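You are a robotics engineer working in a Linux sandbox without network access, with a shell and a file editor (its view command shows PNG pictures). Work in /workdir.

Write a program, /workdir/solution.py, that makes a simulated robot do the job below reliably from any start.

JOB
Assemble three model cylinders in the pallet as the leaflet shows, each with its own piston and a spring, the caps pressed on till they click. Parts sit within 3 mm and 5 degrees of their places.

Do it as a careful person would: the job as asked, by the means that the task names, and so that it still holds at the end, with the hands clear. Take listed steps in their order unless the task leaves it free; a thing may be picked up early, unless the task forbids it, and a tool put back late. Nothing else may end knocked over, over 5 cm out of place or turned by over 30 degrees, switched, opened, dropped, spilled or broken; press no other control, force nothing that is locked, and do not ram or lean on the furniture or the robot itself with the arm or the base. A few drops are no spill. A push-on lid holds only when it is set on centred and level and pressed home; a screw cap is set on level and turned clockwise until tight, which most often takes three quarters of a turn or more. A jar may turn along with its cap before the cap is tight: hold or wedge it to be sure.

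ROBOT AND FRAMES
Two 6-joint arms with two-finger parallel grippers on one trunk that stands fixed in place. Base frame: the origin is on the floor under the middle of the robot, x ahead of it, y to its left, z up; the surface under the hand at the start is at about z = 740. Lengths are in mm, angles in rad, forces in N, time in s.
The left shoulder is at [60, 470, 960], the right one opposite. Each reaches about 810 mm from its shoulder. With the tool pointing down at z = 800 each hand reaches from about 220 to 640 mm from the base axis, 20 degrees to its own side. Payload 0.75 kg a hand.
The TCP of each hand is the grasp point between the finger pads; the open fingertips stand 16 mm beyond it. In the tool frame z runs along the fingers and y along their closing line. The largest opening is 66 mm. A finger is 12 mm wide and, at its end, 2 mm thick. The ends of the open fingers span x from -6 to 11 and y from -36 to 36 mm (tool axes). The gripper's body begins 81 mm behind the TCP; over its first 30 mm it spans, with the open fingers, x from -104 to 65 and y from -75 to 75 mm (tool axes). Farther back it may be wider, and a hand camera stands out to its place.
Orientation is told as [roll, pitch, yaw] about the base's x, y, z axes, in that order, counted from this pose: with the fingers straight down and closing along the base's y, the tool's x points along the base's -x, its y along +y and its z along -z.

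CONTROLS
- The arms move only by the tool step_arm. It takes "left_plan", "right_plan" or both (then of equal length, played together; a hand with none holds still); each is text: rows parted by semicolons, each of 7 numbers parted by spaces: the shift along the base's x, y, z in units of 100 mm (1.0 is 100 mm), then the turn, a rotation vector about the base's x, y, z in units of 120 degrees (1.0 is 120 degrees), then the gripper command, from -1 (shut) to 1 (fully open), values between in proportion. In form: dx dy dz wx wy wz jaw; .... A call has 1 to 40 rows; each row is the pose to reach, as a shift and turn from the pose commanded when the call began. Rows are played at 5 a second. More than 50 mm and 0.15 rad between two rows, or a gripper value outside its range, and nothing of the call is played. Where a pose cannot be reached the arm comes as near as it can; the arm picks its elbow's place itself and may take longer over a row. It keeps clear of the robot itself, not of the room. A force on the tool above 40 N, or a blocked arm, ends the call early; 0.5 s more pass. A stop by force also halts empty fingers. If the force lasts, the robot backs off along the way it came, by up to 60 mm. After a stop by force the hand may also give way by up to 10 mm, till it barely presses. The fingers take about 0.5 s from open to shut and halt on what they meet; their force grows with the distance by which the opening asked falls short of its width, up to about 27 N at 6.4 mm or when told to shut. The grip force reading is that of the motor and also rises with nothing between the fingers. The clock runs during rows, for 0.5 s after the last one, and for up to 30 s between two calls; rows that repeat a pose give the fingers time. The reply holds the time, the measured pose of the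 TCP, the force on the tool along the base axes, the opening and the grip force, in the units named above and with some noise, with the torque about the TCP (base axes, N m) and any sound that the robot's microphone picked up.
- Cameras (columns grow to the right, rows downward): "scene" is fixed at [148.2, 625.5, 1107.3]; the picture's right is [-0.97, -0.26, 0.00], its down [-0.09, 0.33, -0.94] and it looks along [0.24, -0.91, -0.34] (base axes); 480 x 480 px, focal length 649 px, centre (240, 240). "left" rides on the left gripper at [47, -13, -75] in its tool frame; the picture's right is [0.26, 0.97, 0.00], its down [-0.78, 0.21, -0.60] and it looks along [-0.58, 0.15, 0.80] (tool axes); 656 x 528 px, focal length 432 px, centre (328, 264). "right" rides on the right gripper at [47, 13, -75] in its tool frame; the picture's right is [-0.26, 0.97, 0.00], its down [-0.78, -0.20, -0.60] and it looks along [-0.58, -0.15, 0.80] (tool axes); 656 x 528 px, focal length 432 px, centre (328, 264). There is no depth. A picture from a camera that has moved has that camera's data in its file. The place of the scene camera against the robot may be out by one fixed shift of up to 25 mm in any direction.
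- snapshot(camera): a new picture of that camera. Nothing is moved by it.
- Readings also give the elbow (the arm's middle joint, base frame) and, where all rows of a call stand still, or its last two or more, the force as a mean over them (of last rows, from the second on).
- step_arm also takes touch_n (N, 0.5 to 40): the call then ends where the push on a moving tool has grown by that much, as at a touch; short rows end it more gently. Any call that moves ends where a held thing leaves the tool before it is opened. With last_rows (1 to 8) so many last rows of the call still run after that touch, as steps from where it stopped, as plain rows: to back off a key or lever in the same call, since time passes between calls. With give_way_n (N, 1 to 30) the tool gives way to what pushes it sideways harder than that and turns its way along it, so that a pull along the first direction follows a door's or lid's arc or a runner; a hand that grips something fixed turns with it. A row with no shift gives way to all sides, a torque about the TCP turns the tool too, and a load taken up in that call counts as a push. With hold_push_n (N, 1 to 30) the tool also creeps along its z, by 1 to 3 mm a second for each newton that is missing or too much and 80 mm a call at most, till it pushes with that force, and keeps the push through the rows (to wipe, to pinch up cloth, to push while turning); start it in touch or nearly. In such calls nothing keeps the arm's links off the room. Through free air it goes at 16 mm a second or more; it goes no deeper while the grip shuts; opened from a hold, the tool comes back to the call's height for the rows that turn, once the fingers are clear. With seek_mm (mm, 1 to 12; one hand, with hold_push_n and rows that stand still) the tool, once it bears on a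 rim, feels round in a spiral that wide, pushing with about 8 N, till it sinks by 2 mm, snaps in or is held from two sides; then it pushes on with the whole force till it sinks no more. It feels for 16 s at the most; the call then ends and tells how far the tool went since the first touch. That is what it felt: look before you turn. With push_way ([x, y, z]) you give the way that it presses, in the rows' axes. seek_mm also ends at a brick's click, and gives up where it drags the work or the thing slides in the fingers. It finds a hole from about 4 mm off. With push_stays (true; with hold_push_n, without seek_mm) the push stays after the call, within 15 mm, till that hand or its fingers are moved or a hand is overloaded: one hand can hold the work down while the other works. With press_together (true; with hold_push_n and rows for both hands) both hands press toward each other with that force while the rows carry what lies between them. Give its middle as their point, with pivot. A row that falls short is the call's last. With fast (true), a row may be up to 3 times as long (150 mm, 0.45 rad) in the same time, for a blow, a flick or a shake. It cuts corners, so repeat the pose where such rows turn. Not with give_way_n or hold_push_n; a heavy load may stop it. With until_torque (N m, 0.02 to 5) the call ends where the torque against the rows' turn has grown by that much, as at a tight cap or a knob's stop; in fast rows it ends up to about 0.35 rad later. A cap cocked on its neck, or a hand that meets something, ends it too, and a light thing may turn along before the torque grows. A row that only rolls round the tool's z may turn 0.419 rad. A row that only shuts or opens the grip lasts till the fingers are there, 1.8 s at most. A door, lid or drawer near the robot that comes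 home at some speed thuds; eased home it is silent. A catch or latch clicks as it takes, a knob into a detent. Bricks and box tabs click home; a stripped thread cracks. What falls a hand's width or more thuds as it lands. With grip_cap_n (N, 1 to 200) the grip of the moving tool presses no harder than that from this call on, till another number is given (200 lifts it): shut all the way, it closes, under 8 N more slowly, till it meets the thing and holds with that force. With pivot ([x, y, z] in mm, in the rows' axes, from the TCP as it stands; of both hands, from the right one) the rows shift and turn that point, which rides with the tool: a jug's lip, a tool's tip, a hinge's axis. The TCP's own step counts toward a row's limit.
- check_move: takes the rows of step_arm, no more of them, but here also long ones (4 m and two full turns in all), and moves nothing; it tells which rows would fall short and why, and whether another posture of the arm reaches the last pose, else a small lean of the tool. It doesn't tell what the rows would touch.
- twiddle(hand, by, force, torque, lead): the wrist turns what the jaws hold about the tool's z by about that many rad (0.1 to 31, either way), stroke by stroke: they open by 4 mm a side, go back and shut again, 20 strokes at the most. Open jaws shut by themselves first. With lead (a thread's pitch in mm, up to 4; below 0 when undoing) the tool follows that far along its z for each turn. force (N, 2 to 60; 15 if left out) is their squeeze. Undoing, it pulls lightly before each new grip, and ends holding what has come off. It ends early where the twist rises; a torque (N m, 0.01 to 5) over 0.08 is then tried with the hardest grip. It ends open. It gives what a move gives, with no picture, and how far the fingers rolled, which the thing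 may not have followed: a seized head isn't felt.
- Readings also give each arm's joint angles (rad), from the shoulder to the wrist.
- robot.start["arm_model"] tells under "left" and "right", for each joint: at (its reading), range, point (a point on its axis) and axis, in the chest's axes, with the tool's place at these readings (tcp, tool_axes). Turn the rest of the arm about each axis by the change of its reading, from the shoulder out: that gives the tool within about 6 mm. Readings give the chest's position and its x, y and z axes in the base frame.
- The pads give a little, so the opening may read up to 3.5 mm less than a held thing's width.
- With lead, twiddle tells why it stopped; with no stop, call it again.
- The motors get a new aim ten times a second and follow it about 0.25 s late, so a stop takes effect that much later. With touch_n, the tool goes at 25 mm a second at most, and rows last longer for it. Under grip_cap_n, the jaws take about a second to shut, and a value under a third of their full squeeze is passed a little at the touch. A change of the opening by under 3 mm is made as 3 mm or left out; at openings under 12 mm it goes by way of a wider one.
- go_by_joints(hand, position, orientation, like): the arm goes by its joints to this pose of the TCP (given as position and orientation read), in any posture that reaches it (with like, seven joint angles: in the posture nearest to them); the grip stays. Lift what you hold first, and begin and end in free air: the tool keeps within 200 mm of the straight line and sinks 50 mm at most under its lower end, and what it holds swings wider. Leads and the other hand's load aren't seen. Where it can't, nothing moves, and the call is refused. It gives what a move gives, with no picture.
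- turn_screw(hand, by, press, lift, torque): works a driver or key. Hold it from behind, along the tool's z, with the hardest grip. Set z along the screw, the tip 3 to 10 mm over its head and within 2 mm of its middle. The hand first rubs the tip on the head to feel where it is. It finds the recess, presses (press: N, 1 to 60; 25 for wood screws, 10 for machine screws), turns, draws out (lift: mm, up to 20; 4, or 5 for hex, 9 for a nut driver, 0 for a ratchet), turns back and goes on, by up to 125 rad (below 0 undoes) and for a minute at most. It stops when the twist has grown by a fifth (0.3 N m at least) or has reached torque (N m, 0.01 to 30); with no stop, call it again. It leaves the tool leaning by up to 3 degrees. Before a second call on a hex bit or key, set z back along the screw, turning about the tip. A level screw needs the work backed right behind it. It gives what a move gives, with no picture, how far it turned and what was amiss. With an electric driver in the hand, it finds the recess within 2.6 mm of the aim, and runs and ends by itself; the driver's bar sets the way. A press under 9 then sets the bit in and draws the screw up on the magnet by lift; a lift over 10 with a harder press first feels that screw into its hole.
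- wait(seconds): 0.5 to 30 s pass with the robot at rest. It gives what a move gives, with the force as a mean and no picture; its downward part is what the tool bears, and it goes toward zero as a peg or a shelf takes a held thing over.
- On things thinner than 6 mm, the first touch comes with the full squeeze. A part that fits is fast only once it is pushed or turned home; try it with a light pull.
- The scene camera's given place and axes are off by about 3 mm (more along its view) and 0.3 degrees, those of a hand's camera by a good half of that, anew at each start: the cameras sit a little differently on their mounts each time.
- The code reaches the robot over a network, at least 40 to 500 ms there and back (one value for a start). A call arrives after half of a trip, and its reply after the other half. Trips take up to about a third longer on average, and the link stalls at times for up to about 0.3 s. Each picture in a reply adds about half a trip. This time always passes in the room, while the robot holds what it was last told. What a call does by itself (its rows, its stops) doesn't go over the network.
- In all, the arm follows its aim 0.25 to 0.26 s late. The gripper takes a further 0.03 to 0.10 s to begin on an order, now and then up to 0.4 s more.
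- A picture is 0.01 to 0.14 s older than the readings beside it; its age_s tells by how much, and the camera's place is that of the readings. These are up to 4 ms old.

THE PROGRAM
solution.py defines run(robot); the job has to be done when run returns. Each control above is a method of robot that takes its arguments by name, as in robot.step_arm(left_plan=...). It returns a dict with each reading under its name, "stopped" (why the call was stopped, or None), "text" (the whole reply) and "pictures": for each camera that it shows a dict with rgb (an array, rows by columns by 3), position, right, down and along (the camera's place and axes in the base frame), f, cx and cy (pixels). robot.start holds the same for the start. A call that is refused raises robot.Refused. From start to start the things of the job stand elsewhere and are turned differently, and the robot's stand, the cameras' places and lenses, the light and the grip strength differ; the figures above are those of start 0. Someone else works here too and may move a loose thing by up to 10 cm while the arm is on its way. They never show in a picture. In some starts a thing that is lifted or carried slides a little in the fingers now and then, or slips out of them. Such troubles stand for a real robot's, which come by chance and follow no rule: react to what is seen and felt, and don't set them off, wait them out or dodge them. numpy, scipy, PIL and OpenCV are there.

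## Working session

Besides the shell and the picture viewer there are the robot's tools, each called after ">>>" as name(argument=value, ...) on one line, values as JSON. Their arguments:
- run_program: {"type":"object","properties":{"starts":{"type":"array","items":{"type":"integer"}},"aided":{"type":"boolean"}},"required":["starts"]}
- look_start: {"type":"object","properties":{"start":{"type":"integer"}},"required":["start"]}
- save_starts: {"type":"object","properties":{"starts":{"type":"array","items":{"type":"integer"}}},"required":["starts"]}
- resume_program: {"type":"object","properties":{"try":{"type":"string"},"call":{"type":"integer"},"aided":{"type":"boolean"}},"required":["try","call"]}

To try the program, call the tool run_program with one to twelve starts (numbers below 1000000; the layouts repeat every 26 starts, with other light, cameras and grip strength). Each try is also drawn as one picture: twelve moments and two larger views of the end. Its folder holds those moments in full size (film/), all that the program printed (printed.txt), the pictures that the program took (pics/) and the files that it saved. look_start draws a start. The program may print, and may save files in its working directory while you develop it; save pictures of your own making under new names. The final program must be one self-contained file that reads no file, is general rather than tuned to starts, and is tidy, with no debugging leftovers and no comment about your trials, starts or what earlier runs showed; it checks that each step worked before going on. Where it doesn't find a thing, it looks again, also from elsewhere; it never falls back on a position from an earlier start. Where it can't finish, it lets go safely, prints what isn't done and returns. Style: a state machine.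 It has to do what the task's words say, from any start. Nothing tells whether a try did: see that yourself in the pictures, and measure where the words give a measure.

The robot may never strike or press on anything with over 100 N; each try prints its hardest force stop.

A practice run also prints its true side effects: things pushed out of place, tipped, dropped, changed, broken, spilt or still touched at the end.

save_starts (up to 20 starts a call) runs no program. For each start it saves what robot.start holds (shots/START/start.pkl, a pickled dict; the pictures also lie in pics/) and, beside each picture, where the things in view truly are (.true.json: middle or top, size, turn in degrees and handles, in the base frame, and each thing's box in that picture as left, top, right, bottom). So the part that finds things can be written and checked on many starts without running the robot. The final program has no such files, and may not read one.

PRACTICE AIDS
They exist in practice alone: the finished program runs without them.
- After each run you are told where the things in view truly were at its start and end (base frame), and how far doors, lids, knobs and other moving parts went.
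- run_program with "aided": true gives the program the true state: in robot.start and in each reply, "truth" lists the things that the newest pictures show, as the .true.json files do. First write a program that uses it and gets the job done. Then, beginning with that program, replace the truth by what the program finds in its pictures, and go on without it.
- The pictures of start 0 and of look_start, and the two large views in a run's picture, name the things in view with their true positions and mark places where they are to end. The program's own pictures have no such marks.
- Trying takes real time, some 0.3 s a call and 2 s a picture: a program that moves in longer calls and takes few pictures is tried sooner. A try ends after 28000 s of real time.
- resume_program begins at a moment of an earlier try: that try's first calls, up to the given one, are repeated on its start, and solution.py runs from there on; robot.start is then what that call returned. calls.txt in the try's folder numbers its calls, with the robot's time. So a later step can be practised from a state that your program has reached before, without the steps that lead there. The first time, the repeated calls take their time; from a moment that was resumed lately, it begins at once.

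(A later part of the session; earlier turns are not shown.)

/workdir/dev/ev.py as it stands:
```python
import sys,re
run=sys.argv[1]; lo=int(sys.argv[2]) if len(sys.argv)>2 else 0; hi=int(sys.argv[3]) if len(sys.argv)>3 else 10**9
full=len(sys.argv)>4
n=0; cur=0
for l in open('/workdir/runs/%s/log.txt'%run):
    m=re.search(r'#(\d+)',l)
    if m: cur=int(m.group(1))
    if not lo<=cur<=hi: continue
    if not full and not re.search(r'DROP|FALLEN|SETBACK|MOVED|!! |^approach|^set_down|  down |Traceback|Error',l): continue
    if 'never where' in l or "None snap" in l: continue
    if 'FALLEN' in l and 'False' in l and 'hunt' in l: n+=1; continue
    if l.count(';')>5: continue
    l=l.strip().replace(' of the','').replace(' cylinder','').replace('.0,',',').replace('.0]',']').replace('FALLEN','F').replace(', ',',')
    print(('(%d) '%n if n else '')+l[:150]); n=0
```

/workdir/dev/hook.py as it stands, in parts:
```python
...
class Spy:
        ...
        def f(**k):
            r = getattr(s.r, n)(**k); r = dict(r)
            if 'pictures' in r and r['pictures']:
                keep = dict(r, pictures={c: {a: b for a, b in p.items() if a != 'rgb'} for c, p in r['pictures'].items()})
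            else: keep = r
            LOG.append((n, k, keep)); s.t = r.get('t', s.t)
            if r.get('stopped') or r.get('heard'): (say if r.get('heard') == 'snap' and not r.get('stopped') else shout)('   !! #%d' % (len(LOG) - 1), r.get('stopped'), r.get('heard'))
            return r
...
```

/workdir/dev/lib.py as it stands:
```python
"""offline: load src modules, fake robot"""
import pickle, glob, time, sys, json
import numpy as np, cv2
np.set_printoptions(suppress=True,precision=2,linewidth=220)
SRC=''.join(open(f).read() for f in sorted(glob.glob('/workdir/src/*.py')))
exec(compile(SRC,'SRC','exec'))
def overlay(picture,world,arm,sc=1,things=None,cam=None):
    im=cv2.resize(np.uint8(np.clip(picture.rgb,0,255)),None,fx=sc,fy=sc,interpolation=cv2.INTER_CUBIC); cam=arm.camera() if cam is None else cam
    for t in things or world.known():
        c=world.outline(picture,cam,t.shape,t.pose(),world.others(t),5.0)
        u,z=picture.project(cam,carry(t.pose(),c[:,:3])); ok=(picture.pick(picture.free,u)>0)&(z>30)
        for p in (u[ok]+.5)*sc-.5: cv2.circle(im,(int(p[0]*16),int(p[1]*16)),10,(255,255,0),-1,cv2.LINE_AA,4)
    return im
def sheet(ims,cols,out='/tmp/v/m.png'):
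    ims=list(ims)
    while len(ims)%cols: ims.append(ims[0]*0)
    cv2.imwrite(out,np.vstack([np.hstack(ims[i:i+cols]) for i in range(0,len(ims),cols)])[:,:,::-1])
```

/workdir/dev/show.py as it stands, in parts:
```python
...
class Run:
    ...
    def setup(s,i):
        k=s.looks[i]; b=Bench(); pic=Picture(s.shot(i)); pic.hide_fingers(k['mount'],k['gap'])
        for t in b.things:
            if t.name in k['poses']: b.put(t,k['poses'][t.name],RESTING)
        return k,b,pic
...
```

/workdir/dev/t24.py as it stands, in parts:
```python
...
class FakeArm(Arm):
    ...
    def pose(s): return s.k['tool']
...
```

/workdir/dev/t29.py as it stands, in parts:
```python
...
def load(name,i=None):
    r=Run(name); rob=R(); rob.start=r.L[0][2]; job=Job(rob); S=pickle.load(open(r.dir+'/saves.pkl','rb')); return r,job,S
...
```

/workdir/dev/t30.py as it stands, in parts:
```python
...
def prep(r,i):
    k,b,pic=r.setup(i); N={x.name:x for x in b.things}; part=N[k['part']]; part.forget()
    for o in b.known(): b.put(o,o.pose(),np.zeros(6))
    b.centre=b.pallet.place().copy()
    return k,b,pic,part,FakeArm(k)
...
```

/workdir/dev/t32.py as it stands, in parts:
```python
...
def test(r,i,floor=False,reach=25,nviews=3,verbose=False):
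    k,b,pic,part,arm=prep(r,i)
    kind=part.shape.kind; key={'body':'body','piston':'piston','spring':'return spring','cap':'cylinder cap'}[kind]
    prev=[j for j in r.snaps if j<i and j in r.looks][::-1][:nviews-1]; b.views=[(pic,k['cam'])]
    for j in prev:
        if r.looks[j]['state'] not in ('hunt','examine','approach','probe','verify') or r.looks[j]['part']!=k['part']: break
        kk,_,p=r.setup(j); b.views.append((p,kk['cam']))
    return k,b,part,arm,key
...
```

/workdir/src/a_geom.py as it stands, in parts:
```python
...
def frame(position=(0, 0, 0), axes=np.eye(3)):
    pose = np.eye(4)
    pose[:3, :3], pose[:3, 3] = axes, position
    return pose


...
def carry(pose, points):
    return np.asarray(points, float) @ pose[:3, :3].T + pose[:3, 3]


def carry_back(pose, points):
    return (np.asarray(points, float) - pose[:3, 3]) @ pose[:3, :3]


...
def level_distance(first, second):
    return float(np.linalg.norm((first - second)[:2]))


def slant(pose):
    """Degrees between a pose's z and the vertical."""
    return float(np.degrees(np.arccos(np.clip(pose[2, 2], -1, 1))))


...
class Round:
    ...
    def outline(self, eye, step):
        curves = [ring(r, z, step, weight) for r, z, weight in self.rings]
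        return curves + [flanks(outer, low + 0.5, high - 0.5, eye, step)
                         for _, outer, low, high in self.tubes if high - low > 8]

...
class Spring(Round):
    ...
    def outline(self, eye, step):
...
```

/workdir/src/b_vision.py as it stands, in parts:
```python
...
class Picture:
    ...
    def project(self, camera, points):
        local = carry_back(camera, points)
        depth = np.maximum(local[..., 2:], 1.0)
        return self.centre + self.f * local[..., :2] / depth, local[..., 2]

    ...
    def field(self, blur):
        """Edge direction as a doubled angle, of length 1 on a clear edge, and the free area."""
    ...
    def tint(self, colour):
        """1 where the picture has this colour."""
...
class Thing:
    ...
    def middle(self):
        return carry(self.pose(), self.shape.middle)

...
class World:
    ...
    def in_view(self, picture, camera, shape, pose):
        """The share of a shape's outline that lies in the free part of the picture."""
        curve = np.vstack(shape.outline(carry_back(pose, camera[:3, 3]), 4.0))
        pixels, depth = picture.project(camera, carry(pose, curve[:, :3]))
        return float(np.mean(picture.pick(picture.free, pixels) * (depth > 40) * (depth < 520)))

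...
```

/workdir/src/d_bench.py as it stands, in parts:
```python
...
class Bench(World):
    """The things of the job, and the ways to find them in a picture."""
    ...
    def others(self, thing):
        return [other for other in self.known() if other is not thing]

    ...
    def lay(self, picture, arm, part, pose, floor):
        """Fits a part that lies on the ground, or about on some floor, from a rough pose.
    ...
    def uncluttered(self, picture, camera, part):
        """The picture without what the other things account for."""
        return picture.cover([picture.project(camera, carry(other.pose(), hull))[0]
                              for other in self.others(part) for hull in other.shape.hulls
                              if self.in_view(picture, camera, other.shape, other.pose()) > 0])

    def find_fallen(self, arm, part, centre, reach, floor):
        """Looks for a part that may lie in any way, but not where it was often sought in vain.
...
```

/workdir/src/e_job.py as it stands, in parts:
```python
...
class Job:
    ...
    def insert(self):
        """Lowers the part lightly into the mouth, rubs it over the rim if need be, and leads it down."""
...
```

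>>> run_program(starts=[22,23], aided=true)

```text
start 22: the program ran to its end; ended at 2227 s after 571 calls; force stops 0; side effects: none; picture: runs/020_start22/film.png
truly, at the start (base frame, mm): wide-bore body middle [405.0, 50.0, 757.0], turned 90.0 degrees; wide piston middle [338.0, 105.0, 754.0], turned 90.0 degrees; return spring middle [357.0, -421.0, 751.0], turned -59.0 degrees; narrow-bore body middle [405.0, 160.0, 757.0], turned 90.0 degrees; narrow piston middle [338.0, 50.0, 754.0], turned 90.0 degrees; return spring middle [338.0, -330.0, 751.0], turned 90.0 degrees; wide-bore body middle [405.0, 105.0, 757.0], turned 90.0 degrees; wide piston middle [338.0, 160.0, 754.0], turned 90.0 degrees; return spring middle [346.0, -367.0, 751.0], turned -113.0 degrees; cylinder cap middle [405.0, -385.0, 759.0], turned 90.0 degrees; cylinder cap middle [405.0, -440.0, 759.0], turned 90.0 degrees; cylinder cap middle [405.0, -330.0, 759.0], turned 90.0 degrees; assembly pallet middle [378.0, -140.0, 752.0], turned -90.0 degrees; blue parts tray middle [373.0, 105.0, 746.0], turned -90.0 degrees; upper coils middle [338.0, -330.0, 759.0], slid to 0.0 (shut 0.0, open 8.0); upper coils middle [346.0, -367.0, 759.0], slid to 0.0 (shut 0.0, open 8.0)
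truly, at the end (base frame, mm): wide-bore body middle [378.0, -77.0, 767.0], turned 85.0 degrees; wide piston middle [378.0, -77.0, 766.0], turned 104.0 degrees; return spring middle [377.0, -78.0, 765.0], turned -1.0 degrees; narrow-bore body middle [378.0, -140.0, 767.0], turned 26.0 degrees; narrow piston middle [378.0, -140.0, 766.0], turned 53.0 degrees; return spring middle [378.0, -140.0, 765.0], turned -125.0 degrees; wide-bore body middle [379.0, -204.0, 767.0], turned 13.0 degrees; wide piston middle [344.0, -69.0, 773.0], turned 80.0 degrees; return spring middle [346.0, -367.0, 751.0], turned -113.0 degrees; cylinder cap middle [378.0, -140.0, 781.0], turned 163.0 degrees; cylinder cap middle [405.0, -440.0, 759.0], turned 90.0 degrees; cylinder cap middle [378.0, -77.0, 781.0], turned 150.0 degrees; upper coils middle [346.0, -367.0, 759.0], slid to 0.0 (shut 0.0, open 8.0); green parts tray middle [373.0, -385.0, 749.0], turned -90.0 degrees; shirt basket middle [500.0, 395.0, 765.0], turned -90.0 degrees; blue t-shirt middle [502.0, -669.0, 780.0], its own corners (two of the hem, then the upper outer ends) [[546.0, -728.0, 745.0], [498.0, -692.0, 745.0], [509.0, -570.0, 745.0], [585.0, -708.0, 745.0]], the middle of its top edge [495.0, -644.0, 801.0], 17% lying open
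truly, parts that move: upper coils slides from 0 (shut) to 8 (open) mm: 0 at the start, 0 to 2.5 on the way, 0 at the end
Not done: the piston of the silver cylinder is not fitted (it is out of the fingers' reach).
Not done: the spring of the silver cylinder is not fitted (an earlier step is not done).
Not done: the cap of the silver cylinder is not fitted (an earlier step is not done).
calls 572 t 2227 cpu 597 {'SETBACK': 23, 'MOVED': 5, 'FALLEN': 36, 'set_down': 3}

start 23: the program ran to its end; ended at 886 s after 190 calls; force stops 0; side effects: none; picture: runs/020_start23/film.png
truly, at the start (base frame, mm): wide-bore body middle [416.0, 151.0, 757.0], turned 92.0 degrees; wide piston middle [347.0, 204.0, 754.0], turned 92.0 degrees; return spring middle [338.0, -340.0, 751.0], turned 90.0 degrees; narrow-bore body middle [412.0, 261.0, 757.0], turned 92.0 degrees; narrow piston middle [349.0, 149.0, 754.0], turned 92.0 degrees; return spring middle [338.0, -230.0, 751.0], turned 90.0 degrees; wide-bore body middle [414.0, 206.0, 757.0], turned 92.0 degrees; wide piston middle [345.0, 259.0, 754.0], turned 92.0 degrees; return spring middle [338.0, -285.0, 751.0], turned 90.0 degrees; cylinder cap middle [405.0, -285.0, 759.0], turned 90.0 degrees; cylinder cap middle [405.0, -340.0, 759.0], turned 90.0 degrees; cylinder cap middle [405.0, -230.0, 759.0], turned 90.0 degrees; assembly pallet middle [378.0, -40.0, 752.0], turned -90.0 degrees; upper coils middle [338.0, -230.0, 759.0], slid to 0.0 (shut 0.0, open 8.0); upper coils middle [338.0, -285.0, 759.0], slid to 0.0 (shut 0.0, open 8.0); green parts tray middle [373.0, -285.0, 749.0], turned -90.0 degrees
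truly, at the end (base frame, mm): wide-bore body middle [378.0, 23.0, 767.0], turned 84.0 degrees; wide piston middle [347.0, 204.0, 754.0], turned 92.0 degrees; narrow-bore body middle [378.0, -40.0, 767.0], turned 65.0 degrees; narrow piston middle [332.0, -40.0, 760.0], turned 83.0 degrees; return spring middle [338.0, -230.0, 751.0], turned 90.0 degrees; wide-bore body middle [302.0, -106.0, 760.0], turned 90.0 degrees; wide piston middle [318.0, 15.0, 747.0], turned 59.0 degrees; cylinder cap middle [405.0, -285.0, 759.0], turned 90.0 degrees; cylinder cap middle [405.0, -340.0, 759.0], turned 90.0 degrees; cylinder cap middle [405.0, -230.0, 759.0], turned 90.0 degrees; green parts tray middle [373.0, -285.0, 749.0], turned -90.0 degrees; shirt basket middle [500.0, 495.0, 765.0], turned -90.0 degrees; blue t-shirt middle [502.0, -569.0, 780.0], its own corners (two of the hem, then the upper outer ends) [[546.0, -628.0, 745.0], [498.0, -592.0, 745.0], [509.0, -470.0, 745.0], [585.0, -608.0, 745.0]], the middle of its top edge [495.0, -544.0, 801.0], 17% lying open; upper coils middle [338.0, -230.0, 759.0], slid to 0.0 (shut 0.0, open 8.0); shirt basket middle [500.0, -565.0, 765.0], turned -90.0 degrees; blue parts tray middle [382.0, 205.0, 746.0], turned -88.0 degrees
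truly, parts that move: upper coils slides from 0 (shut) to 8 (open) mm: 0 at the start, 0 to 0 on the way, 0 at the end
Not done: the silver body is not fitted (it is never where it seemed to be).
Not done: the piston of the red cylinder is not fitted (it is out of the fingers' reach).
Not done: the piston of the black cylinder is not fitted (it is out of the fingers' reach).
Not done: the piston of the silver cylinder is not fitted (an earlier step is not done).
Not done: the spring of the red cylinder is not fitted (an earlier step is not done).
Not done: the spring of the black cylinder is not fitted (an earlier step is not done).
Not done: the spring of the silver cylinder is not fitted (an earlier step is not done).
Not done: the cap of the red cylinder is not fitted (an earlier step is not done).
Not done: the cap of the black cylinder is not fitted (an earlier step is not done).
Not done: the cap of the silver cylinder is not fitted (an earlier step is not done).
calls 191 t 886 cpu 397 {'SETBACK': 14, 'MOVED': 2, 'FALLEN': 20, 'set_down': 0}
```

```bash
cd /workdir; python3 dev/ev.py 020_start22 | cut -c1-150 | grep -v "^approach.*None sl0"; echo; python3 dev/ev.py 020_start23 | cut -c1-150| grep -v "^approach.*None sl0"
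```

```text
DROP #62 silver body row 28/34 at [-10. -68.  47.]
SETBACK #64 recover silver body: the hand was stopped again and again
MOVED #70 verify silver body 0.26->0.41 d[ 0.8  3.7 -4.6 13.1 -2.2] off[-0.1  2.5 10. ] sl13.6
F #72 hunt 26s ([357,-245,770],91) []
F #74 examine 18s ([413,-282,761],94) []
approach #74 t=270 right lean -45 open 52 aside 1 sl94
F #76 approach 0s False []
F #78 hunt 25s ([392,-253,774],105) []
F #80 examine 15s ([371,-277,765],73) []
approach #80 t=330 right lean 40 open 52 aside 1 sl73
F #82 approach 11s False []
F #84 hunt 26s ([292,-209,752],0) [([291,-208,752],0)]
F #86 examine 20s ([292,-209,752],0) [([291,-208,752],0)]
approach #108 t=495 left lean 10 open 52 aside 2 sl0
set_down #120 t=546
down 0.3s lam 10 tool 10 head -96 tilt 0 at [284. -29. 740.] low 740
down 0.3s lam 10 tool 10 head -96 tilt 0 at [284. -29. 740.] low 740
DROP #142 black body row 22/28 at [-9. -2. 51.]
SETBACK #144 recover black body: the hand was stopped again and again
F #152 hunt 12s ([309,-141,752],0) [([308,-140,752],0)]
F #154 examine 16s ([309,-141,753],0) [([308,-140,752],0)]
DROP #188 piston black row 19/25 at [-11.  -4.  60.]
SETBACK #190 recover piston black: the hand was stopped again and again
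F #198 hunt 18s ([309,-143,749],0) [([308,-142,749],0)]
F #200 examine 14s ([308,-144,749],0) [([308,-142,749],0)]
DROP #235 piston silver row 24/31 at [-27. -69.  57.]
SETBACK #237 recover piston silver: the hand was stopped again and again
MOVED #239 verify piston silver 0.05->0.39 d[ -1.6  -1.5  18.2   2.2 -15.2] off[-1.7 -1.4 20.1] sl15.4
SETBACK #239 verify piston silver: it would not sit in its place
approach #239 t=988 right lean 10 open 20 aside None sl15
F #241 approach 5s ([378,-204,783],114) []
SETBACK #241 approach piston silver: it is out fingers' reach
approach #241 t=992 right lean 110 open 14 aside 1 sl114
F #243 approach 5s ([380,-205,777],155) []
SETBACK #243 approach piston silver: it is out fingers' reach
DROP #257 piston red row 22/26 at [-5. 61. 61.]
SETBACK #259 recover piston red: the hand was stopped again and again
(3) F #274 hunt 6s ([303,-208,749],0) [([302,-207,749],0)]
F #276 examine 8s ([302,-208,749],0) [([302,-207,749],0)]
DROP #312 spring black row 21/24 at [-7. -3. 63.]
SETBACK #314 recover spring black: the hand was stopped again and again
MOVED #320 verify spring black 0.27->0.39 d[  0.8  -1.    7.   10.3 -12.5] off[ 1.1 -0.9 12.1] sl16.1
(1) F #324 hunt 6s ([387,-143,781],92) [([379,-144,784],77)]
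F #326 examine 13s ([375,-81,785],45) [([379,-144,784],77)]
approach #326 t=1327 right lean 15 open 28 aside None sl45
F #328 approach 6s False [([379,-144,784],77)]
(3) F #336 hunt 5s ([388,-140,774],85) [([379,-144,784],77)]
F #338 examine 14s ([384,-144,786],84) [([379,-144,784],77)]
approach #338 t=1406 right lean 70 open 28 aside 1 sl84
set_down #347 t=1449
down 0.4s lam 69 tool 60 head 75 tilt 9 at [ 313. -541.  741.] low 740
down 0.3s lam 68 tool 60 head 75 tilt 8 at [ 313. -540.  741.] low 740
F #358 examine 10s ([314,-539,750],0) [([316,-536,746],0)]
DROP #395 spring red row 20/35 at [-7. 61. 64.]
SETBACK #397 recover spring red: the hand was stopped again and again
MOVED #399 verify spring red 0.31->0.47 d[ -2.7  -2.   18.7  13.6 -15.7] off[-2.8 -1.8 23.7] sl20.8
MOVED #401 verify spring red 0.21->0.66 d[ -4.7   3.6  19.3  -2.8 -13.6] off[-6.7  2.8 39.7] sl30.9
F #405 hunt 12s ([273,-91,748],90) [([271,-89,748],90)]
F #407 examine 6s ([275,-90,748],89) [([271,-89,748],90)]
approach #407 t=1663 right lean 65 open 28 aside 1 sl89
set_down #417 t=1705
down 0.3s lam 66 tool 60 head 75 tilt 6 at [ 313. -540.  742.] low 741
down 0.3s lam 66 tool 60 head 75 tilt 7 at [ 313. -540.  741.] low 741
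F #429 examine 9s ([314,-540,750],0) [([316,-536,746],0)]
DROP #464 cap red row 24/30 at [-11.  59.  66.]
SETBACK #466 recover cap red: the hand was stopped again and again
F #474 hunt 11s ([312,-79,746],15) [([312,-78,748],15)]
F #476 examine 12s ([312,-79,746],14) [([312,-78,748],15)]
approach #476 t=1908 right lean 10 open 52 aside None sl14
DROP #523 cap black row 27/31 at [-5. -3. 68.]
SETBACK #525 recover cap black: the hand was stopped again and again
F #533 hunt 11s ([311,-146,746],15) [([311,-144,748],14)]
F #535 examine 14s ([311,-146,746],14) [([311,-144,748],14)]
approach #535 t=2103 right lean 5 open 52 aside None sl14

DROP #34 red body row 21/24 at [ 0. 64. 52.]
SETBACK #36 recover red body: the hand was stopped again and again
MOVED #38 verify red body 0.05->0.43 d[ -5.5  -2.    4.7 -11.3 -12.7] off[-5.8 -2.  19.6] sl17.1
MOVED #40 verify red body 0.46->0.82 d[-9.8  7.1  4.9 18.6  6.7] off[-15.5   1.4  23.1] sl5.6
SETBACK #40 verify red body: it would not sit in its place
approach #40 t=131 left lean 10 open 52 aside None sl6
DROP #75 silver body row 27/32 at [  3. -65.  50.]
SETBACK #77 recover silver body: the hand was stopped again and again
F #86 hunt 31s ([354,-148,770],94) [([302,-106,760],90)]
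F #88 examine 20s ([392,-153,764],108) [([302,-106,760],90)]
approach #88 t=309 right lean -60 open 52 aside 1 sl108
F #90 approach 0s False [([302,-106,760],90)]
F #92 hunt 24s ([388,-184,761],96) [([302,-106,760],90)]
F #94 examine 13s ([358,-185,761],109) [([302,-106,760],90)]
approach #94 t=366 right lean -60 open 52 aside 1 sl109
F #96 approach 0s False [([302,-106,760],90)]
F #98 hunt 23s ([484,-199,763],41) [([302,-106,760],90)]
F #100 examine 21s ([430,-227,767],140) [([302,-106,760],90)]
approach #100 t=417 right lean 150 open 52 aside 1 sl140
F #102 approach 10s ([426,-219,768],62) [([302,-106,760],90)]
SETBACK #102 approach silver body: it is out fingers' reach
approach #102 t=442 right lean 50 open 52 aside 1 sl62
F #104 approach 10s False [([302,-106,760],90)]
F #106 hunt 30s ([351,-187,767],109) [([302,-106,760],90)]
F #108 examine 18s ([367,-187,765],110) [([302,-106,760],90)]
approach #108 t=504 right lean -60 open 52 aside 1 sl110
F #110 approach 0s False [([302,-106,760],90)]
F #112 hunt 25s ([485,-192,762],42) [([302,-106,760],90)]
F #114 examine 18s ([429,-228,768],116) [([302,-106,760],90)]
approach #114 t=563 right lean 120 open 52 aside 1 sl116
F #116 approach 9s False [([302,-106,760],90)]
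DROP #152 piston black row 19/24 at [ 4. -1. 63.]
SETBACK #154 recover piston black: the hand was stopped again and again
F #163 hunt 21s ([308,-99,748],87) []
F #165 examine 16s ([330,-53,749],142) [([332,-40,760],0)]
DROP #177 piston red row 19/26 at [-17.  65.  60.]
SETBACK #179 recover piston red: the hand was stopped again and again
F #187 hunt 11s ([322,13,747],110) [([318,15,747],110)]
F #189 examine 8s ([322,13,747],109) [([318,15,747],110)]
```

```bash
cd /workdir && python3 dev/show.py 020_start23 3 0 480 86 88 94 163 165 189 && cp /tmp/v/m.png /tmp/v/a.png && python3 dev/show.py 020_start22 3 0 480 239 241 243 320 326 338; python3 dev/ev.py 020_start22 235 250 full | cut -c1-150
```

```text
DROP #235 piston silver row 24/31 at [-27. -69.  57.]
recover #235 t=983
SETBACK #237 recover piston silver: the hand was stopped again and again
verify #238 t=988
look #239 r n4 gap 66.0 part s0.10 a-1.00 host s0.75 a0.74 d[0. 0. 0. 0. 0.] off[-0.  0.  2.] sl0.0
MOVED #239 verify piston silver 0.05->0.39 d[ -1.6  -1.5  18.2   2.2 -15.2] off[-1.7 -1.4 20.1] sl15.4
SETBACK #239 verify piston silver: it would not sit in its place
plan #239 t=988 piston silver
approach #239 t=988 right lean 10 open 20 aside None sl15
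look #241 r n6 gap 66.0 part s0.24 a-1.00 host s0.73 a0.78 d[0. 0. 0. 0. 0.]
F #241 approach 5s ([378,-204,783],114) []
SETBACK #241 approach piston silver: it is out fingers' reach
plan #241 t=992 piston silver
approach #241 t=992 right lean 110 open 14 aside 1 sl114
look #243 r n5 gap 66.0 part s0.31 a0.24 host s0.79 a0.86 d[ 3.8  0.4 -3.7 -0.2  0.3]
F #243 approach 5s ([380,-205,777],155) []
SETBACK #243 approach piston silver: it is out fingers' reach
plan #243 t=1004 piston silver
give_up #243 t=1004
choose #243 t=1004
plan #243 t=1004 piston red
approach #243 t=1004 left lean 15 open 20 aside None sl0
look #246 l n2 gap 66.0 part s0.79 a0.82 host s-1.00 a-1.00 d[-0.5 -0.3  0.  -0.  -0. ]
pick #246 t=1030
look #249 l n2 gap 20.4 part s0.79 a0.85 host s-1.00 a-1.00 d[ 0.1 -0.1 -0.  -0.  -0. ]
ease #250 err [ 0.6  0.8 -1.3] F2
```

View /tmp/v/a.png

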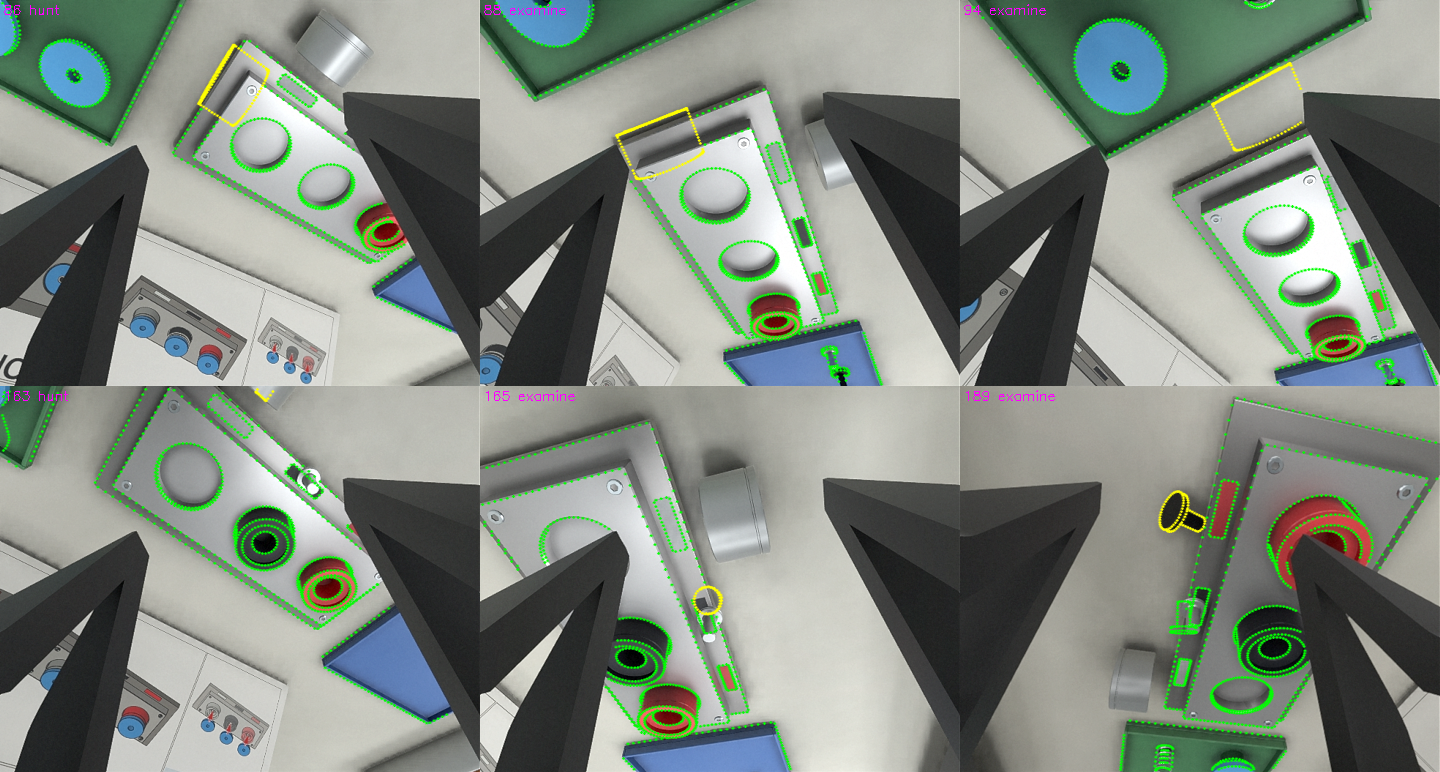

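View /tmp/v/m.png

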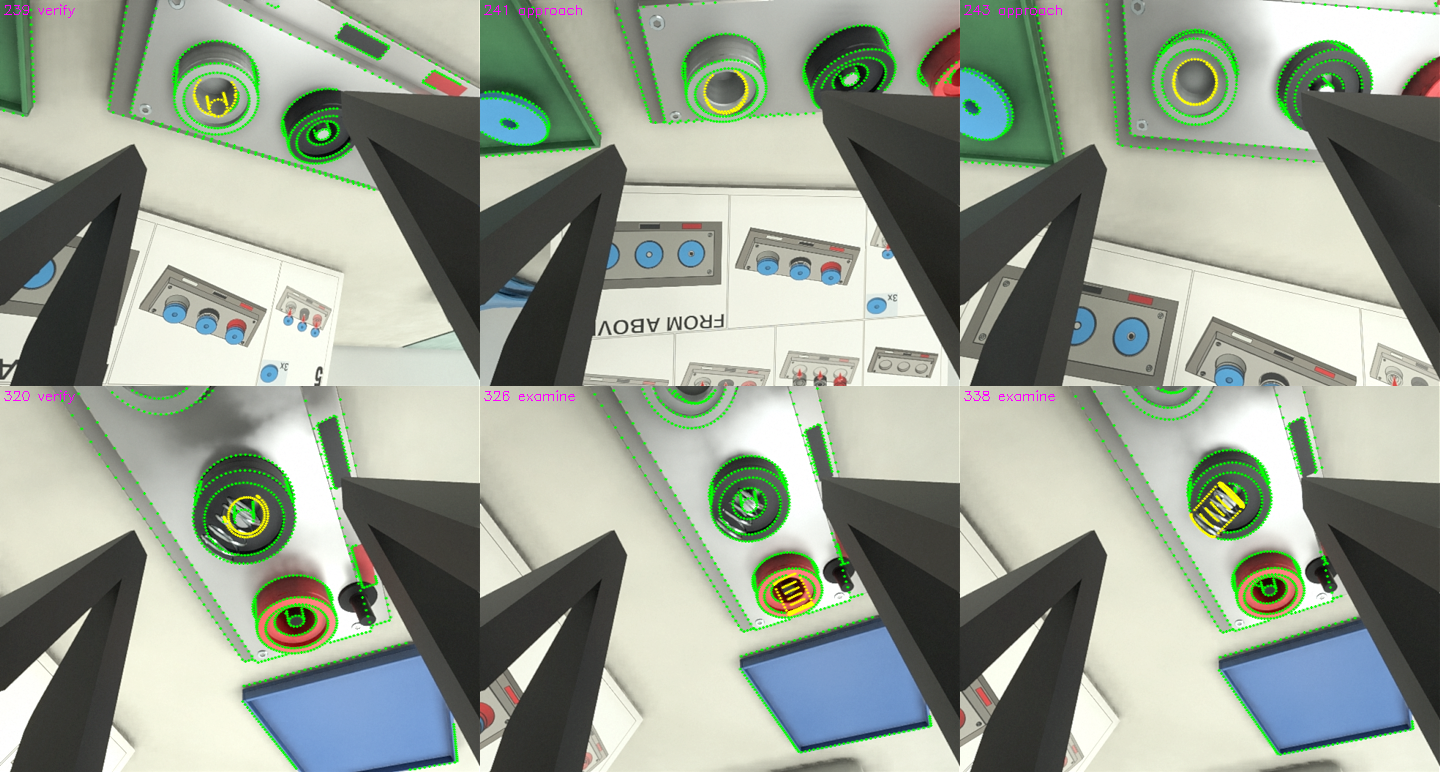

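```bash
cd /workdir && cat dev/t32.py dev/t30.py; python3 - <<'E'
import sys; sys.path.insert(0,'/workdir/dev')
from show import *
r=Run('020_start23')
print([t for t in r.L[86][2]['truth'] if t['tilt']>3])
E
```

```text
"""offline: fallen finder with earlier views. args: run:idx[:floor] ..."""
from t30 import *
def test(r,i,floor=False,reach=25,nviews=3,verbose=False):
    k,b,pic,part,arm=prep(r,i)
    kind=part.shape.kind; key={'body':'body','piston':'piston','spring':'return spring','cap':'cylinder cap'}[kind]
    prev=[j for j in r.snaps if j<i and j in r.looks][::-1][:nviews-1]; b.views=[(pic,k['cam'])]
    for j in prev:
        if r.looks[j]['state'] not in ('hunt','examine','approach','probe','verify') or r.looks[j]['part']!=k['part']: break
        kk,_,p=r.setup(j); b.views.append((p,kk['cam']))
    return k,b,part,arm,key
def truth(r,i,key):
    T={t['name']:t for j in r.snaps if j<=i for t in r.L[j][2]['truth']}
    out=[]
    for t in r.L[i][2]['truth']:
        if key in t['name']:
            c=np.array(t['centre'],float)
            if 'spring' in key: c=c+[0,0,4*np.cos(np.radians(t['tilt']))]
            out.append((c,t['tilt']))
    return np.array(T['assembly pallet']['centre']),out
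if __name__=='__main__':
  for a in sys.argv[1:]:
    name,*idx=a.split(':'); r=Run(name)
    for i in idx:
        floor=i.endswith('f'); i=int(i.rstrip('f')); line='%s %d'%(name[4:],i)
        for nv in (1,3):
            k,b,part,arm,key=test(r,i,nviews=nv); pal,T=truth(r,i,key); off=(b.pallet.place()-pal)*[1,1,0]
            known=[o.middle() for o in b.known() if o.shape.kind==part.shape.kind]
            T=[(c+off,t) for c,t in T if all(level_distance(c+off,m)>8 for m in known)]
            if not T: line+=' not in view'; break
            c,tilt=T[0]; log=[]; lay,ev=Bench.lay,Bench.evidence
            def lay2(s,*a): log.append([lay(s,*a)]); return log[-1][0]
            def ev2(s,*a): e=ev(s,*a); log[-1]+=[*e,part.middle(),slant(part.pose())]; return e
            Bench.lay,Bench.evidence=lay2,ev2
            ok=b.find_fallen(arm,part,c,15,floor=775. if floor else None); Bench.lay,Bench.evidence=lay,ev
            good=lambda x:np.linalg.norm(x[3]-c)<10 and min(abs(x[4]-tilt),abs(180-x[4]-tilt) if 'spring' in key else 99)<12
            log.sort(key=lambda x:-(x[0]*x[1]-.2)*x[2]); g=[x for x in log if good(x)]; w=[x for x in log if not good(x)]
            f=lambda x:'e%4.1f q%.2f t%3.0f'%((x[0]*x[1]-.2)*x[2],x[0]*x[1],x[4])
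            line+=(' %s %3.0f'%(key[-6:],tilt) if nv==1 else '')+' | v%d %s %s / %s'%(len(b.views),'OK ' if ok and good(log[0]) else 'BAD' if ok else 'no ',f(g[0]) if g else '-'*16,f(w[0]) if w else None)
        print(line,flush=True)
from t24 import *
def prep(r,i):
    k,b,pic=r.setup(i); N={x.name:x for x in b.things}; part=N[k['part']]; part.forget()
    for o in b.known(): b.put(o,o.pose(),np.zeros(6))
    b.centre=b.pallet.place().copy()
    return k,b,pic,part,FakeArm(k)
if __name__=='__main__':
    r=Run('016_start11'); k,b,pic,part,arm=prep(r,503)
    lay=Bench.lay; out=[]
    def lay2(s,picture,arm,part,pose,floor):
        e=lay(s,picture,arm,part,pose,floor); out.append((e,part.middle().round(),round(slant(part.pose())),s.refine(picture,arm.camera(),part,part.pose(),.1)[1])); out[-1]+=(picture,); return e
    Bench.lay=lay2
    t0=time.time(); print(b.find_fallen(pic,arm,part,np.array([400,-274,740.]),110),time.time()-t0)
    for o in out: print('e%.1f q%.2f'%o[0],o[1],o[2],'s%.2f'%o[3])
    p=out[0][4]; im=np.uint8(p.rgb*(0.4+0.6*p.free[...,None])); e=np.uint8(np.dstack([p.tint('wire')*255]*3))
    sheet([im,e],2)Traceback (most recent call last):
  File "<stdin>", line 4, in <module>
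KeyError: 'tilt'
```

```bash
cd /workdir/dev && cat t24.py | head -30; cat > /tmp/t.py <<'E'
import sys; sys.path.insert(0,'/workdir/dev')
from t32 import *
r=Run('020_start23')
print([t for t in r.L[86][2]['truth'] if 'body' in t['name']][-1])
k,b,part,arm,key=test(r,86); log=[]; lay,ev=Bench.lay,Bench.evidence
def lay2(s,*a): log.append([lay(s,*a)]); return log[-1][0]
def ev2(s,*a): e=ev(s,*a); log[-1]+=[*e,part.middle().round(),round(slant(part.pose()))]; return e
Bench.lay,Bench.evidence=lay2,ev2
t0=time.time(); b.find_fallen(arm,part,np.array([378,-104,740.]),110,None); print(time.time()-t0,len(b.views))
for l in log[:36]: print('%.2f %.2f %.0f'%tuple(l[:3]),*l[3:])
p=b.uncluttered(*b.views[0],part); f=p.field(2.5)
sheet([np.uint8(p.rgb*(0.5+0.5*p.free[...,None])),np.uint8(np.dstack([np.clip(np.linalg.norm(f[...,:2],axis=2)*300,0,255)]*3)),np.uint8(np.dstack([p.tint('silver')*255]*3))],3)
E
python3 /tmp/t.py
```

```text
from show import *
class FakeArm(Arm):
    def __init__(s,k): s.k=k
    def camera(s): return s.k['cam']
    def pose(s): return s.k['tool']
    def sensitivity(s,size): return np.zeros((6,size))
KIND={'cylinder cap':'cap of the red cylinder','return spring':'spring of the red cylinder','narrow piston':'piston of the black cylinder','wide piston':'piston of the red cylinder','narrow-bore body':'black body'}
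def cases(name):
    r=Run(name)
    for i in r.snaps:
        if i not in r.looks or r.looks[i]['state']!='drop' and name[:3]=='013': continue
        for t in r.L[i][2]['truth']:
            if t.get('tilt',0)>10 and (t['name'] in KIND or t['name']=='wide-bore body'): yield r,i,t
if __name__=='__main__':
  ims=[]
  for name in sys.argv[2:]:
    n=0
    for r,i,t in cases(name):
        if sys.argv[1] not in t['name']: continue
        k,b,pic=r.setup(i); N={x.name:x for x in b.things}; part=N[KIND.get(t['name'],'silver body')]; c=np.array(t['centre'])+[5,0,0]
        for o in b.known():
            if o is part or isinstance(o.shape,Round) and np.linalg.norm(o.place()[:2]-c[:2])<12: o.forget()
        for o in b.known(): b.put(o,o.pose(),np.zeros(6))
        arm=FakeArm(k); d=np.linalg.norm(c-k['cam'][:3,3])
        if b.in_view(pic,k['cam'],part.shape,frame(c))<0.8 or d>340: continue
        rs={'body':22,'ston':12,'ring':13,' cap':21}
        pic=pic.cover([pic.project(k['cam'],np.array(o['centre'])+[3,0,0]+ring(rs[o['name'][-4:]],0,3)[:,:3]@k['cam'][:3,:3].T)[0] for o in r.L[i][2]['truth'] if o['name'][-4:] in rs and o is not t])
        t0=time.time(); tr=b.find_fallen(pic,arm,part,c,45)
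        mid=lambda p:carry(p,[0,0,part.shape.height/2])
        good=lambda p:np.linalg.norm(mid(p)-c)<14 and min(abs(slant(p)-t['tilt']),abs(180-slant(p)-t['tilt']) if 'spring' in t['name'] else 99)<12
{'name': 'wide-bore body', 'centre': [302.0, -106.0, 760.0], 'size': [40.0, 40.0, 25.0], 'yaw': 90.0, 'tilt': 90, 'foot_top_z': [738.0, 782.0]}
23.675657987594604 3
0.77 0.59 104 [ 366. -148.  770.] 93
0.75 0.55 91 [ 355. -147.  770.] 93
0.71 0.59 126 [485. -10. 762.] 45
0.57 0.34 142 [481. -83. 763.] 45
0.72 0.57 117 [484.  30. 763.] 45
0.70 0.30 119 [ 486. -133.  763.] 45
0.72 0.55 118 [ 314. -117.  763.] 70
0.63 0.49 112 [ 315. -118.  764.] 69
0.54 0.34 65 [307. -82. 762.] 149
0.70 0.59 129 [485. -25. 763.] 45
0.65 0.31 95 [ 487. -237.  763.] 45
0.83 0.52 111 [ 304. -115.  760.] 90
0.62 0.38 103 [ 309. -117.  760.] 158
0.68 0.42 104 [316. -81. 763.] 113
0.47 0.21 88 [ 491. -246.  762.] 39
0.54 0.35 105 [ 364. -173.  760.] 89
0.56 0.25 94 [ 486. -141.  763.] 44
0.73 0.36 84 [ 396. -148.  770.] 92
0.57 0.30 88 [ 305. -123.  758.] 158
0.71 0.33 101 [ 308. -114.  753.] 180
0.86 0.52 104 [ 303. -115.  760.] 89
0.59 0.31 106 [ 356. -173.  760.] 89
0.71 0.57 121 [484.  25. 763.] 45
0.60 0.29 94 [ 312. -117.  761.] 154
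0.56 0.21 67 [ 388. -144.  787.] 135
0.59 0.36 94 [ 308. -117.  759.] 154
0.59 0.40 109 [ 299. -124.  760.] 156
0.55 0.11 25 [402.  30. 786.] 40
0.53 0.29 165 [ 307. -117.  762.] 41
0.56 0.35 95 [ 309. -117.  760.] 110
0.67 0.34 95 [ 311. -115.  762.] 129
0.54 0.24 131 [309. -82. 759.] 20
0.51 0.30 91 [ 295. -119.  764.] 114
0.59 0.36 80 [ 312. -108.  764.] 133
0.54 0.33 97 [ 306. -117.  761.] 136
0.71 0.32 80 [ 308. -121.  760.] 90
```

View /tmp/v/m.png

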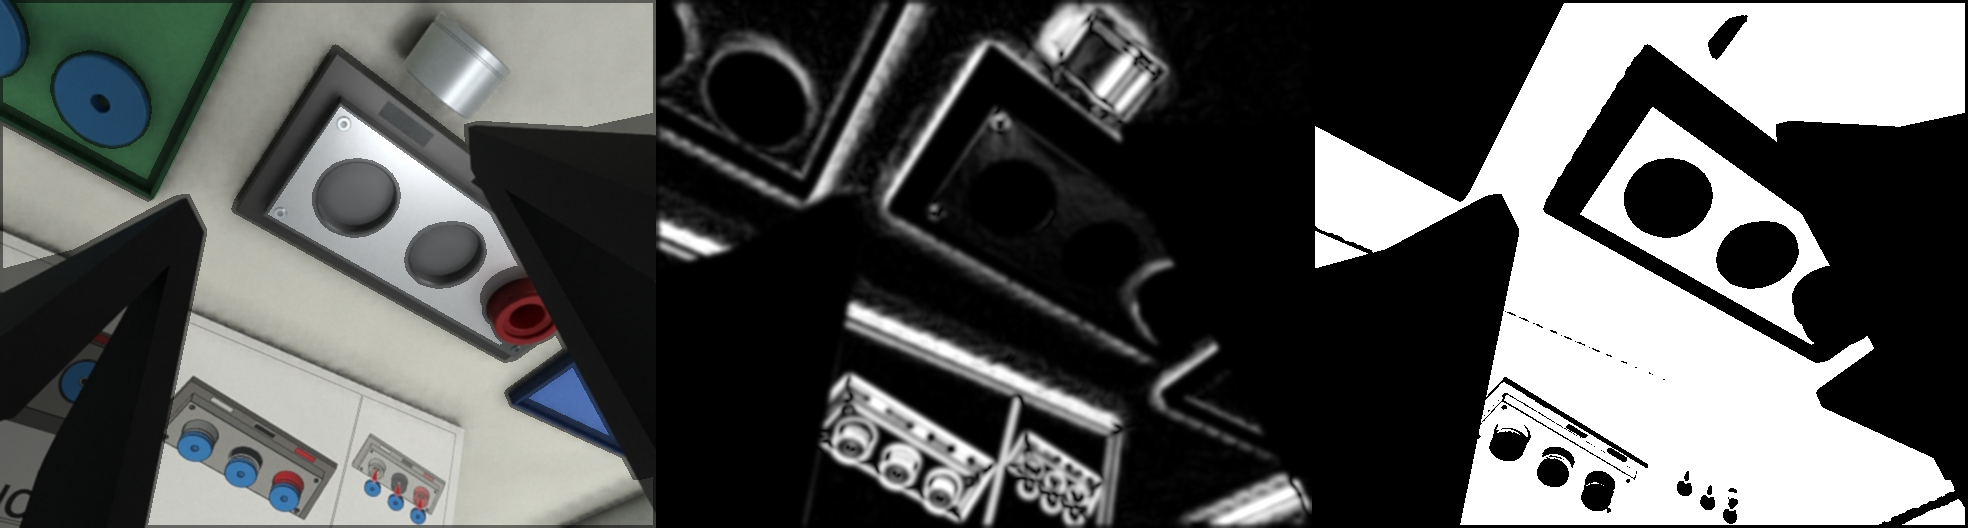

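```bash
cd /workdir/dev && cat > t36.py <<'E'
"""benchmark of the fallen finder on recorded hunt/examine pictures"""
from t32 import *
import multiprocessing, collections, os
KEY={'red body':'wide-bore','silver body':'wide-bore','black body':'narrow-bore','piston of the black':'narrow piston','piston':'wide piston','spring':'return spring','cap':'cylinder cap'}
def keyof(part): return next(v for k,v in KEY.items() if part.startswith(k))
def gather():
    out=[]
    for d in sorted(glob.glob('/workdir/runs/0*')):
        name=d.split('/')[-1]
        if name<'016' or not os.path.exists(d+'/looks.pkl'): continue
        r=Run(name); T={}; last={}
        for i in r.snaps:
            if 'truth' not in r.L[i][2]: continue
            T.update({t['name']:t for t in r.L[i][2]['truth']}); k=r.looks.get(i)
            if not k or k['state'] not in ('hunt','examine') or 'assembly pallet' not in T: continue
            off=(k['poses']['pallet'][:3,3]-T['assembly pallet']['centre'])*[1,1,0]; key=keyof(k['part'])
            known=[p[:3,3] for n,p in k['poses'].items() if n!=k['part'] and 'tray' not in n and n!='pallet' and keyof(n)==key]
            cs=[(np.array(t['centre'])+off+[0,0,4*np.cos(np.radians(t['tilt']))*('spring' in key)],t['tilt']) for t in r.L[i][2]['truth'] if key in t['name']]
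            cs=[c for c in cs if all(level_distance(c[0],m)>11 for m in known)]
            eye=carry(k['tool'],[47,0,-75]); way=k['tool'][:3,:3]@[-.42,0,.9]; point=eye+way*(740-eye[2])/way[2]
            c,tilt=cs[0] if cs else (None,None)
            if c is not None and c[2]>774 and abs(c[0]-k['poses']['pallet'][0,3])<20: continue
            sig=(k['part'],tuple(k['cam'][:3,3].round(-1)))
            if sig in last: continue
            last[sig]=1
            if c is not None:
                _,b,pic=r.setup(i); sh={t.name:t for t in b.things}[k['part']].shape; vis=b.in_view(pic,k['cam'],sh,frame(c-sh.middle))
            else: vis=0
            if k['state']=='examine' and (c is None or vis<.6): out.append((name,i,'exneg',k['poses'].get(k['part'],frame(point))[:3,3],20,c,tilt)) if k['part'] in k['poses'] and (c is None or level_distance(c,k['poses'][k['part']][:3,3])>50) else None
            elif k['state']=='examine': out.append((name,i,'expos',c+[4,-3,0],20,c,tilt))
            elif np.linalg.norm(point-eye)>200: out.append((name,i,'pos' if vis>.7 and np.abs(c-point)[:2].max()<140 else 'neg',point,110,c,tilt))
    return out
RUNS={}
def one(case):
    name,i,kind,centre,reach,c,tilt=case
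    if name not in RUNS: RUNS.clear(); RUNS[name]=Run(name)
    r=RUNS[name]; k,b,part,arm,key=test(r,i); log=[]; lay,ev=Bench.lay,Bench.evidence; t0=time.process_time()
    def lay2(s,*a): log.append([lay(s,*a)]); return log[-1][0]
    def ev2(s,*a): e=ev(s,*a); log[-1]+=[e,part.pose().copy(),part.middle()]; return e
    Bench.lay,Bench.evidence=lay2,ev2
    ok=b.find_fallen(arm,part,centre,reach,None); Bench.lay,Bench.evidence=lay,ev
    def grade(pose,mid):
        if c is None or level_distance(mid,c)>14+part.shape.radius/2: return 'phantom'
        return 'ok' if np.linalg.norm(mid-c)<14 and min(abs(slant(pose)-tilt),abs(180-slant(pose)-tilt) if 'spring' in key else 99)<14 else 'wrong'
    return case,k['part'],grade(part.pose(),part.middle()) if ok else 'none',[(l[0],l[1],l[2],grade(l[2],l[3])) for l in log],time.process_time()-t0
if __name__=='__main__':
    if not os.path.exists('/tmp/cases.pkl'): pickle.dump(gather(),open('/tmp/cases.pkl','wb'))
    cases=pickle.load(open('/tmp/cases.pkl','rb')); print(collections.Counter(c[2] for c in cases))
    if len(sys.argv)>1:
        cv2.setNumThreads(1); kinds=sys.argv[2].split(',') if len(sys.argv)>2 else None
        res=multiprocessing.Pool(2).map(one,[c for c in cases if not kinds or c[2] in kinds],4); pickle.dump(res,open('/tmp/res_%s.pkl'%sys.argv[1],'wb'))
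        for kind in ('pos','expos','neg','exneg'): print(kind,dict(collections.Counter(x[2] for x in res if x[0][2]==kind)))
        print('cpu %.0f'%sum(x[4] for x in res),' '.join('%s:%d:%s:%s'%(x[0][0][:3]+x[0][0][9:],x[0][1],x[1].split()[0][:3],x[2]) for x in res if 'pos' in x[0][2] and x[2]!='ok'))
E
rm -f /tmp/cases.pkl; export OMP_NUM_THREADS=1 OPENBLAS_NUM_THREADS=1; python3 t36.py
```

```text
Counter({'neg': 246, 'pos': 85, 'expos': 82, 'exneg': 18})
```

```bash
cd /workdir/dev && sed -i "s#glob.glob('/workdir/src/\*.py')#glob.glob(os.environ.get('SRCDIR','/workdir/src')+'/*.py')#; s/^import pickle, glob, time, sys, json/import pickle, glob, time, sys, json, os/" lib.py && python3 - <<'E'
import pickle,collections,numpy as np
c=pickle.load(open('/tmp/cases.pkl','rb')); neg=[x for x in c if x[2]=='neg']; keep=[neg[i] for i in sorted(np.random.default_rng(0).choice(len(neg),45,replace=False))]
c=[x for x in c if x[2]!='neg' or any(x is k for k in keep)]; pickle.dump(c,open('/tmp/cases.pkl','wb'))
print(collections.Counter((x[0],x[2]) for x in c))
E
rm -rf /tmp/s0; cp -r ../src /tmp/s0; export OMP_NUM_THREADS=1 OPENBLAS_NUM_THREADS=1; time SRCDIR=/tmp/s0 python3 t36.py base
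```

```text
Counter({('016_start11', 'pos'): 23, ('016_start11', 'neg'): 20, ('016_start11', 'expos'): 19, ('016_start4', 'neg'): 19, ('016_start4', 'pos'): 17, ('018_start8', 'expos'): 14, ('016_start4', 'expos'): 11, ('017_start6', 'expos'): 10, ('018_start8', 'pos'): 10, ('018_start13', 'pos'): 9, ('018_start13', 'expos'): 9, ('020_start22', 'expos'): 9, ('016_start11', 'exneg'): 8, ('017_start6', 'pos'): 8, ('020_start22', 'pos'): 6, ('019_start16', 'pos'): 5, ('019_start16', 'expos'): 5, ('016_start4', 'exneg'): 4, ('018_start8', 'neg'): 4, ('020_start23', 'pos'): 4, ('020_start23', 'exneg'): 4, ('020_start22', 'exneg'): 2, ('020_start23', 'expos'): 2, ('017_start6', 'neg'): 1, ('019_start15', 'pos'): 1, ('019_start15', 'expos'): 1, ('019_start16', 'neg'): 1, ('019_start18', 'pos'): 1, ('019_start18', 'expos'): 1, ('019_start20', 'pos'): 1, ('019_start20', 'expos'): 1})
Counter({'pos': 85, 'expos': 82, 'neg': 45, 'exneg': 18})
Still running in the background as job /tmp/bash_jobs.1000/dc44f76b4191 (pid 5933).
```

```bash
tail -n +3 /tmp/bash_jobs.1000/dc44f76b4191/stdout; cat /tmp/bash_jobs.1000/dc44f76b4191/stderr
```

```text
pos {'phantom': 11, 'none': 31, 'ok': 34, 'wrong': 9}
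expos {'none': 22, 'phantom': 7, 'ok': 48, 'wrong': 5}
neg {'phantom': 9, 'none': 36}
exneg {'none': 8, 'phantom': 10}
cpu 1929 01611:103:sil:phantom 01611:105:sil:none 01611:111:sil:none 01611:113:sil:none 01611:216:spr:phantom 01611:218:spr:phantom 01611:220:spr:none 01611:222:spr:none 01611:224:spr:none 01611:226:spr:phantom 01611:228:spr:phantom 01611:230:spr:none 01611:232:spr:none 01611:236:spr:phantom 01611:240:spr:phantom 01611:244:spr:phantom 01611:252:spr:none 01611:314:spr:none 01611:332:spr:none 01611:334:spr:none 01611:350:spr:phantom 01611:505:spr:phantom 01611:509:spr:none 01611:511:spr:none 01611:513:spr:none 01611:517:spr:none 01611:519:spr:none 01611:527:spr:none 01611:535:spr:none 01611:537:spr:none 01611:559:spr:none 01611:643:spr:none 01611:679:spr:none 01611:683:spr:none 01611:685:spr:none 01611:687:spr:none 01611:691:spr:none 01611:803:spr:none 01611:805:spr:none 01611:809:spr:phantom 01611:811:spr:none 01611:813:spr:none 0164:154:pis:wrong 0164:156:pis:wrong 0164:169:pis:none 0164:171:pis:none 0164:173:pis:none 0164:175:pis:none 0164:177:pis:none 0164:180:pis:none 0164:183:pis:none 0164:223:pis:none 0164:225:pis:none 0164:227:pis:none 0164:229:pis:none 0164:231:pis:none 0164:233:pis:none 0164:277:pis:none 0164:301:pis:none 0164:331:pis:none 0164:1227:cap:none 0164:1233:cap:wrong 0164:1235:cap:wrong 0176:305:spr:wrong 0176:323:spr:wrong 0176:349:spr:wrong 0176:434:cap:wrong 01813:288:spr:wrong 01813:335:spr:none 01813:380:spr:wrong 0188:153:pis:phantom 0188:156:pis:none 0188:167:pis:wrong 0188:169:pis:none 0188:185:pis:none 0188:189:pis:wrong 0188:418:spr:wrong 0188:420:spr:phantom 01916:271:spr:phantom 01916:321:spr:wrong 02023:86:sil:phantom 02023:92:sil:phantom 02023:163:pis:phantom 02023:165:pis:none 02023:187:pis:phantom

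real	17m52.101s
user	34m39.237s
sys	0m22.405s
```

```bash
cd /workdir/dev && cat > t37.py <<'E'
from t36 import *
res=pickle.load(open('/tmp/res_%s.pkl'%sys.argv[1],'rb')); ims=[]; cnt=collections.Counter(); R={}
for case,pname,g,log,_ in res:
    name,i,kind,centre,reach,c,tilt=case
    if 'pos' not in kind or g=='ok': continue
    sig=(name,pname,tuple((c/25).round())); cnt[sig]+=1
    if cnt[sig]>int(sys.argv[2]): continue
    r=R.setdefault(name,Run(name)) if name not in R else R[name]
    k,b,pic,part,arm=prep(r,i); cam=k['cam']; d=carry_back(cam,c)[2]; u=pic.project(cam,c)[0]; px=170; z=px/(2*32*pic.f/d); M=np.array([[z,0,px/2-z*u[0]],[0,z,px/2-z*u[1]]])
    im=cv2.warpAffine(r.rgb(i),M,(px,px),flags=cv2.INTER_CUBIC)
    for t in b.known():
        if isinstance(t.shape,Round):
            cv=b.outline(pic,cam,t.shape,t.pose(),b.others(t),5.0); u,zz=pic.project(cam,carry(t.pose(),cv[:,:3]))
            for p in u[zz>20]@M[:,:2].T+M[:,2]: cv2.circle(im,(int(p[0]*16),int(p[1]*16)),10,(0,255,0),-1,cv2.LINE_AA,4)
    good=[l[0]*l[1][0] for l in log if l[3]=='ok']
    cv2.putText(im,'%s:%d %s %d'%(name[1:3]+name[9:],i,g[:2],tilt),(2,12),0,.42,(255,0,255)); cv2.putText(im,'%.2f'%max(good) if good else '-',(2,px-4),0,.45,(255,0,255)); ims.append(im)
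print(len(ims)); sheet(ims,9)
E
python3 t37.py base 2
```

```text
30
```

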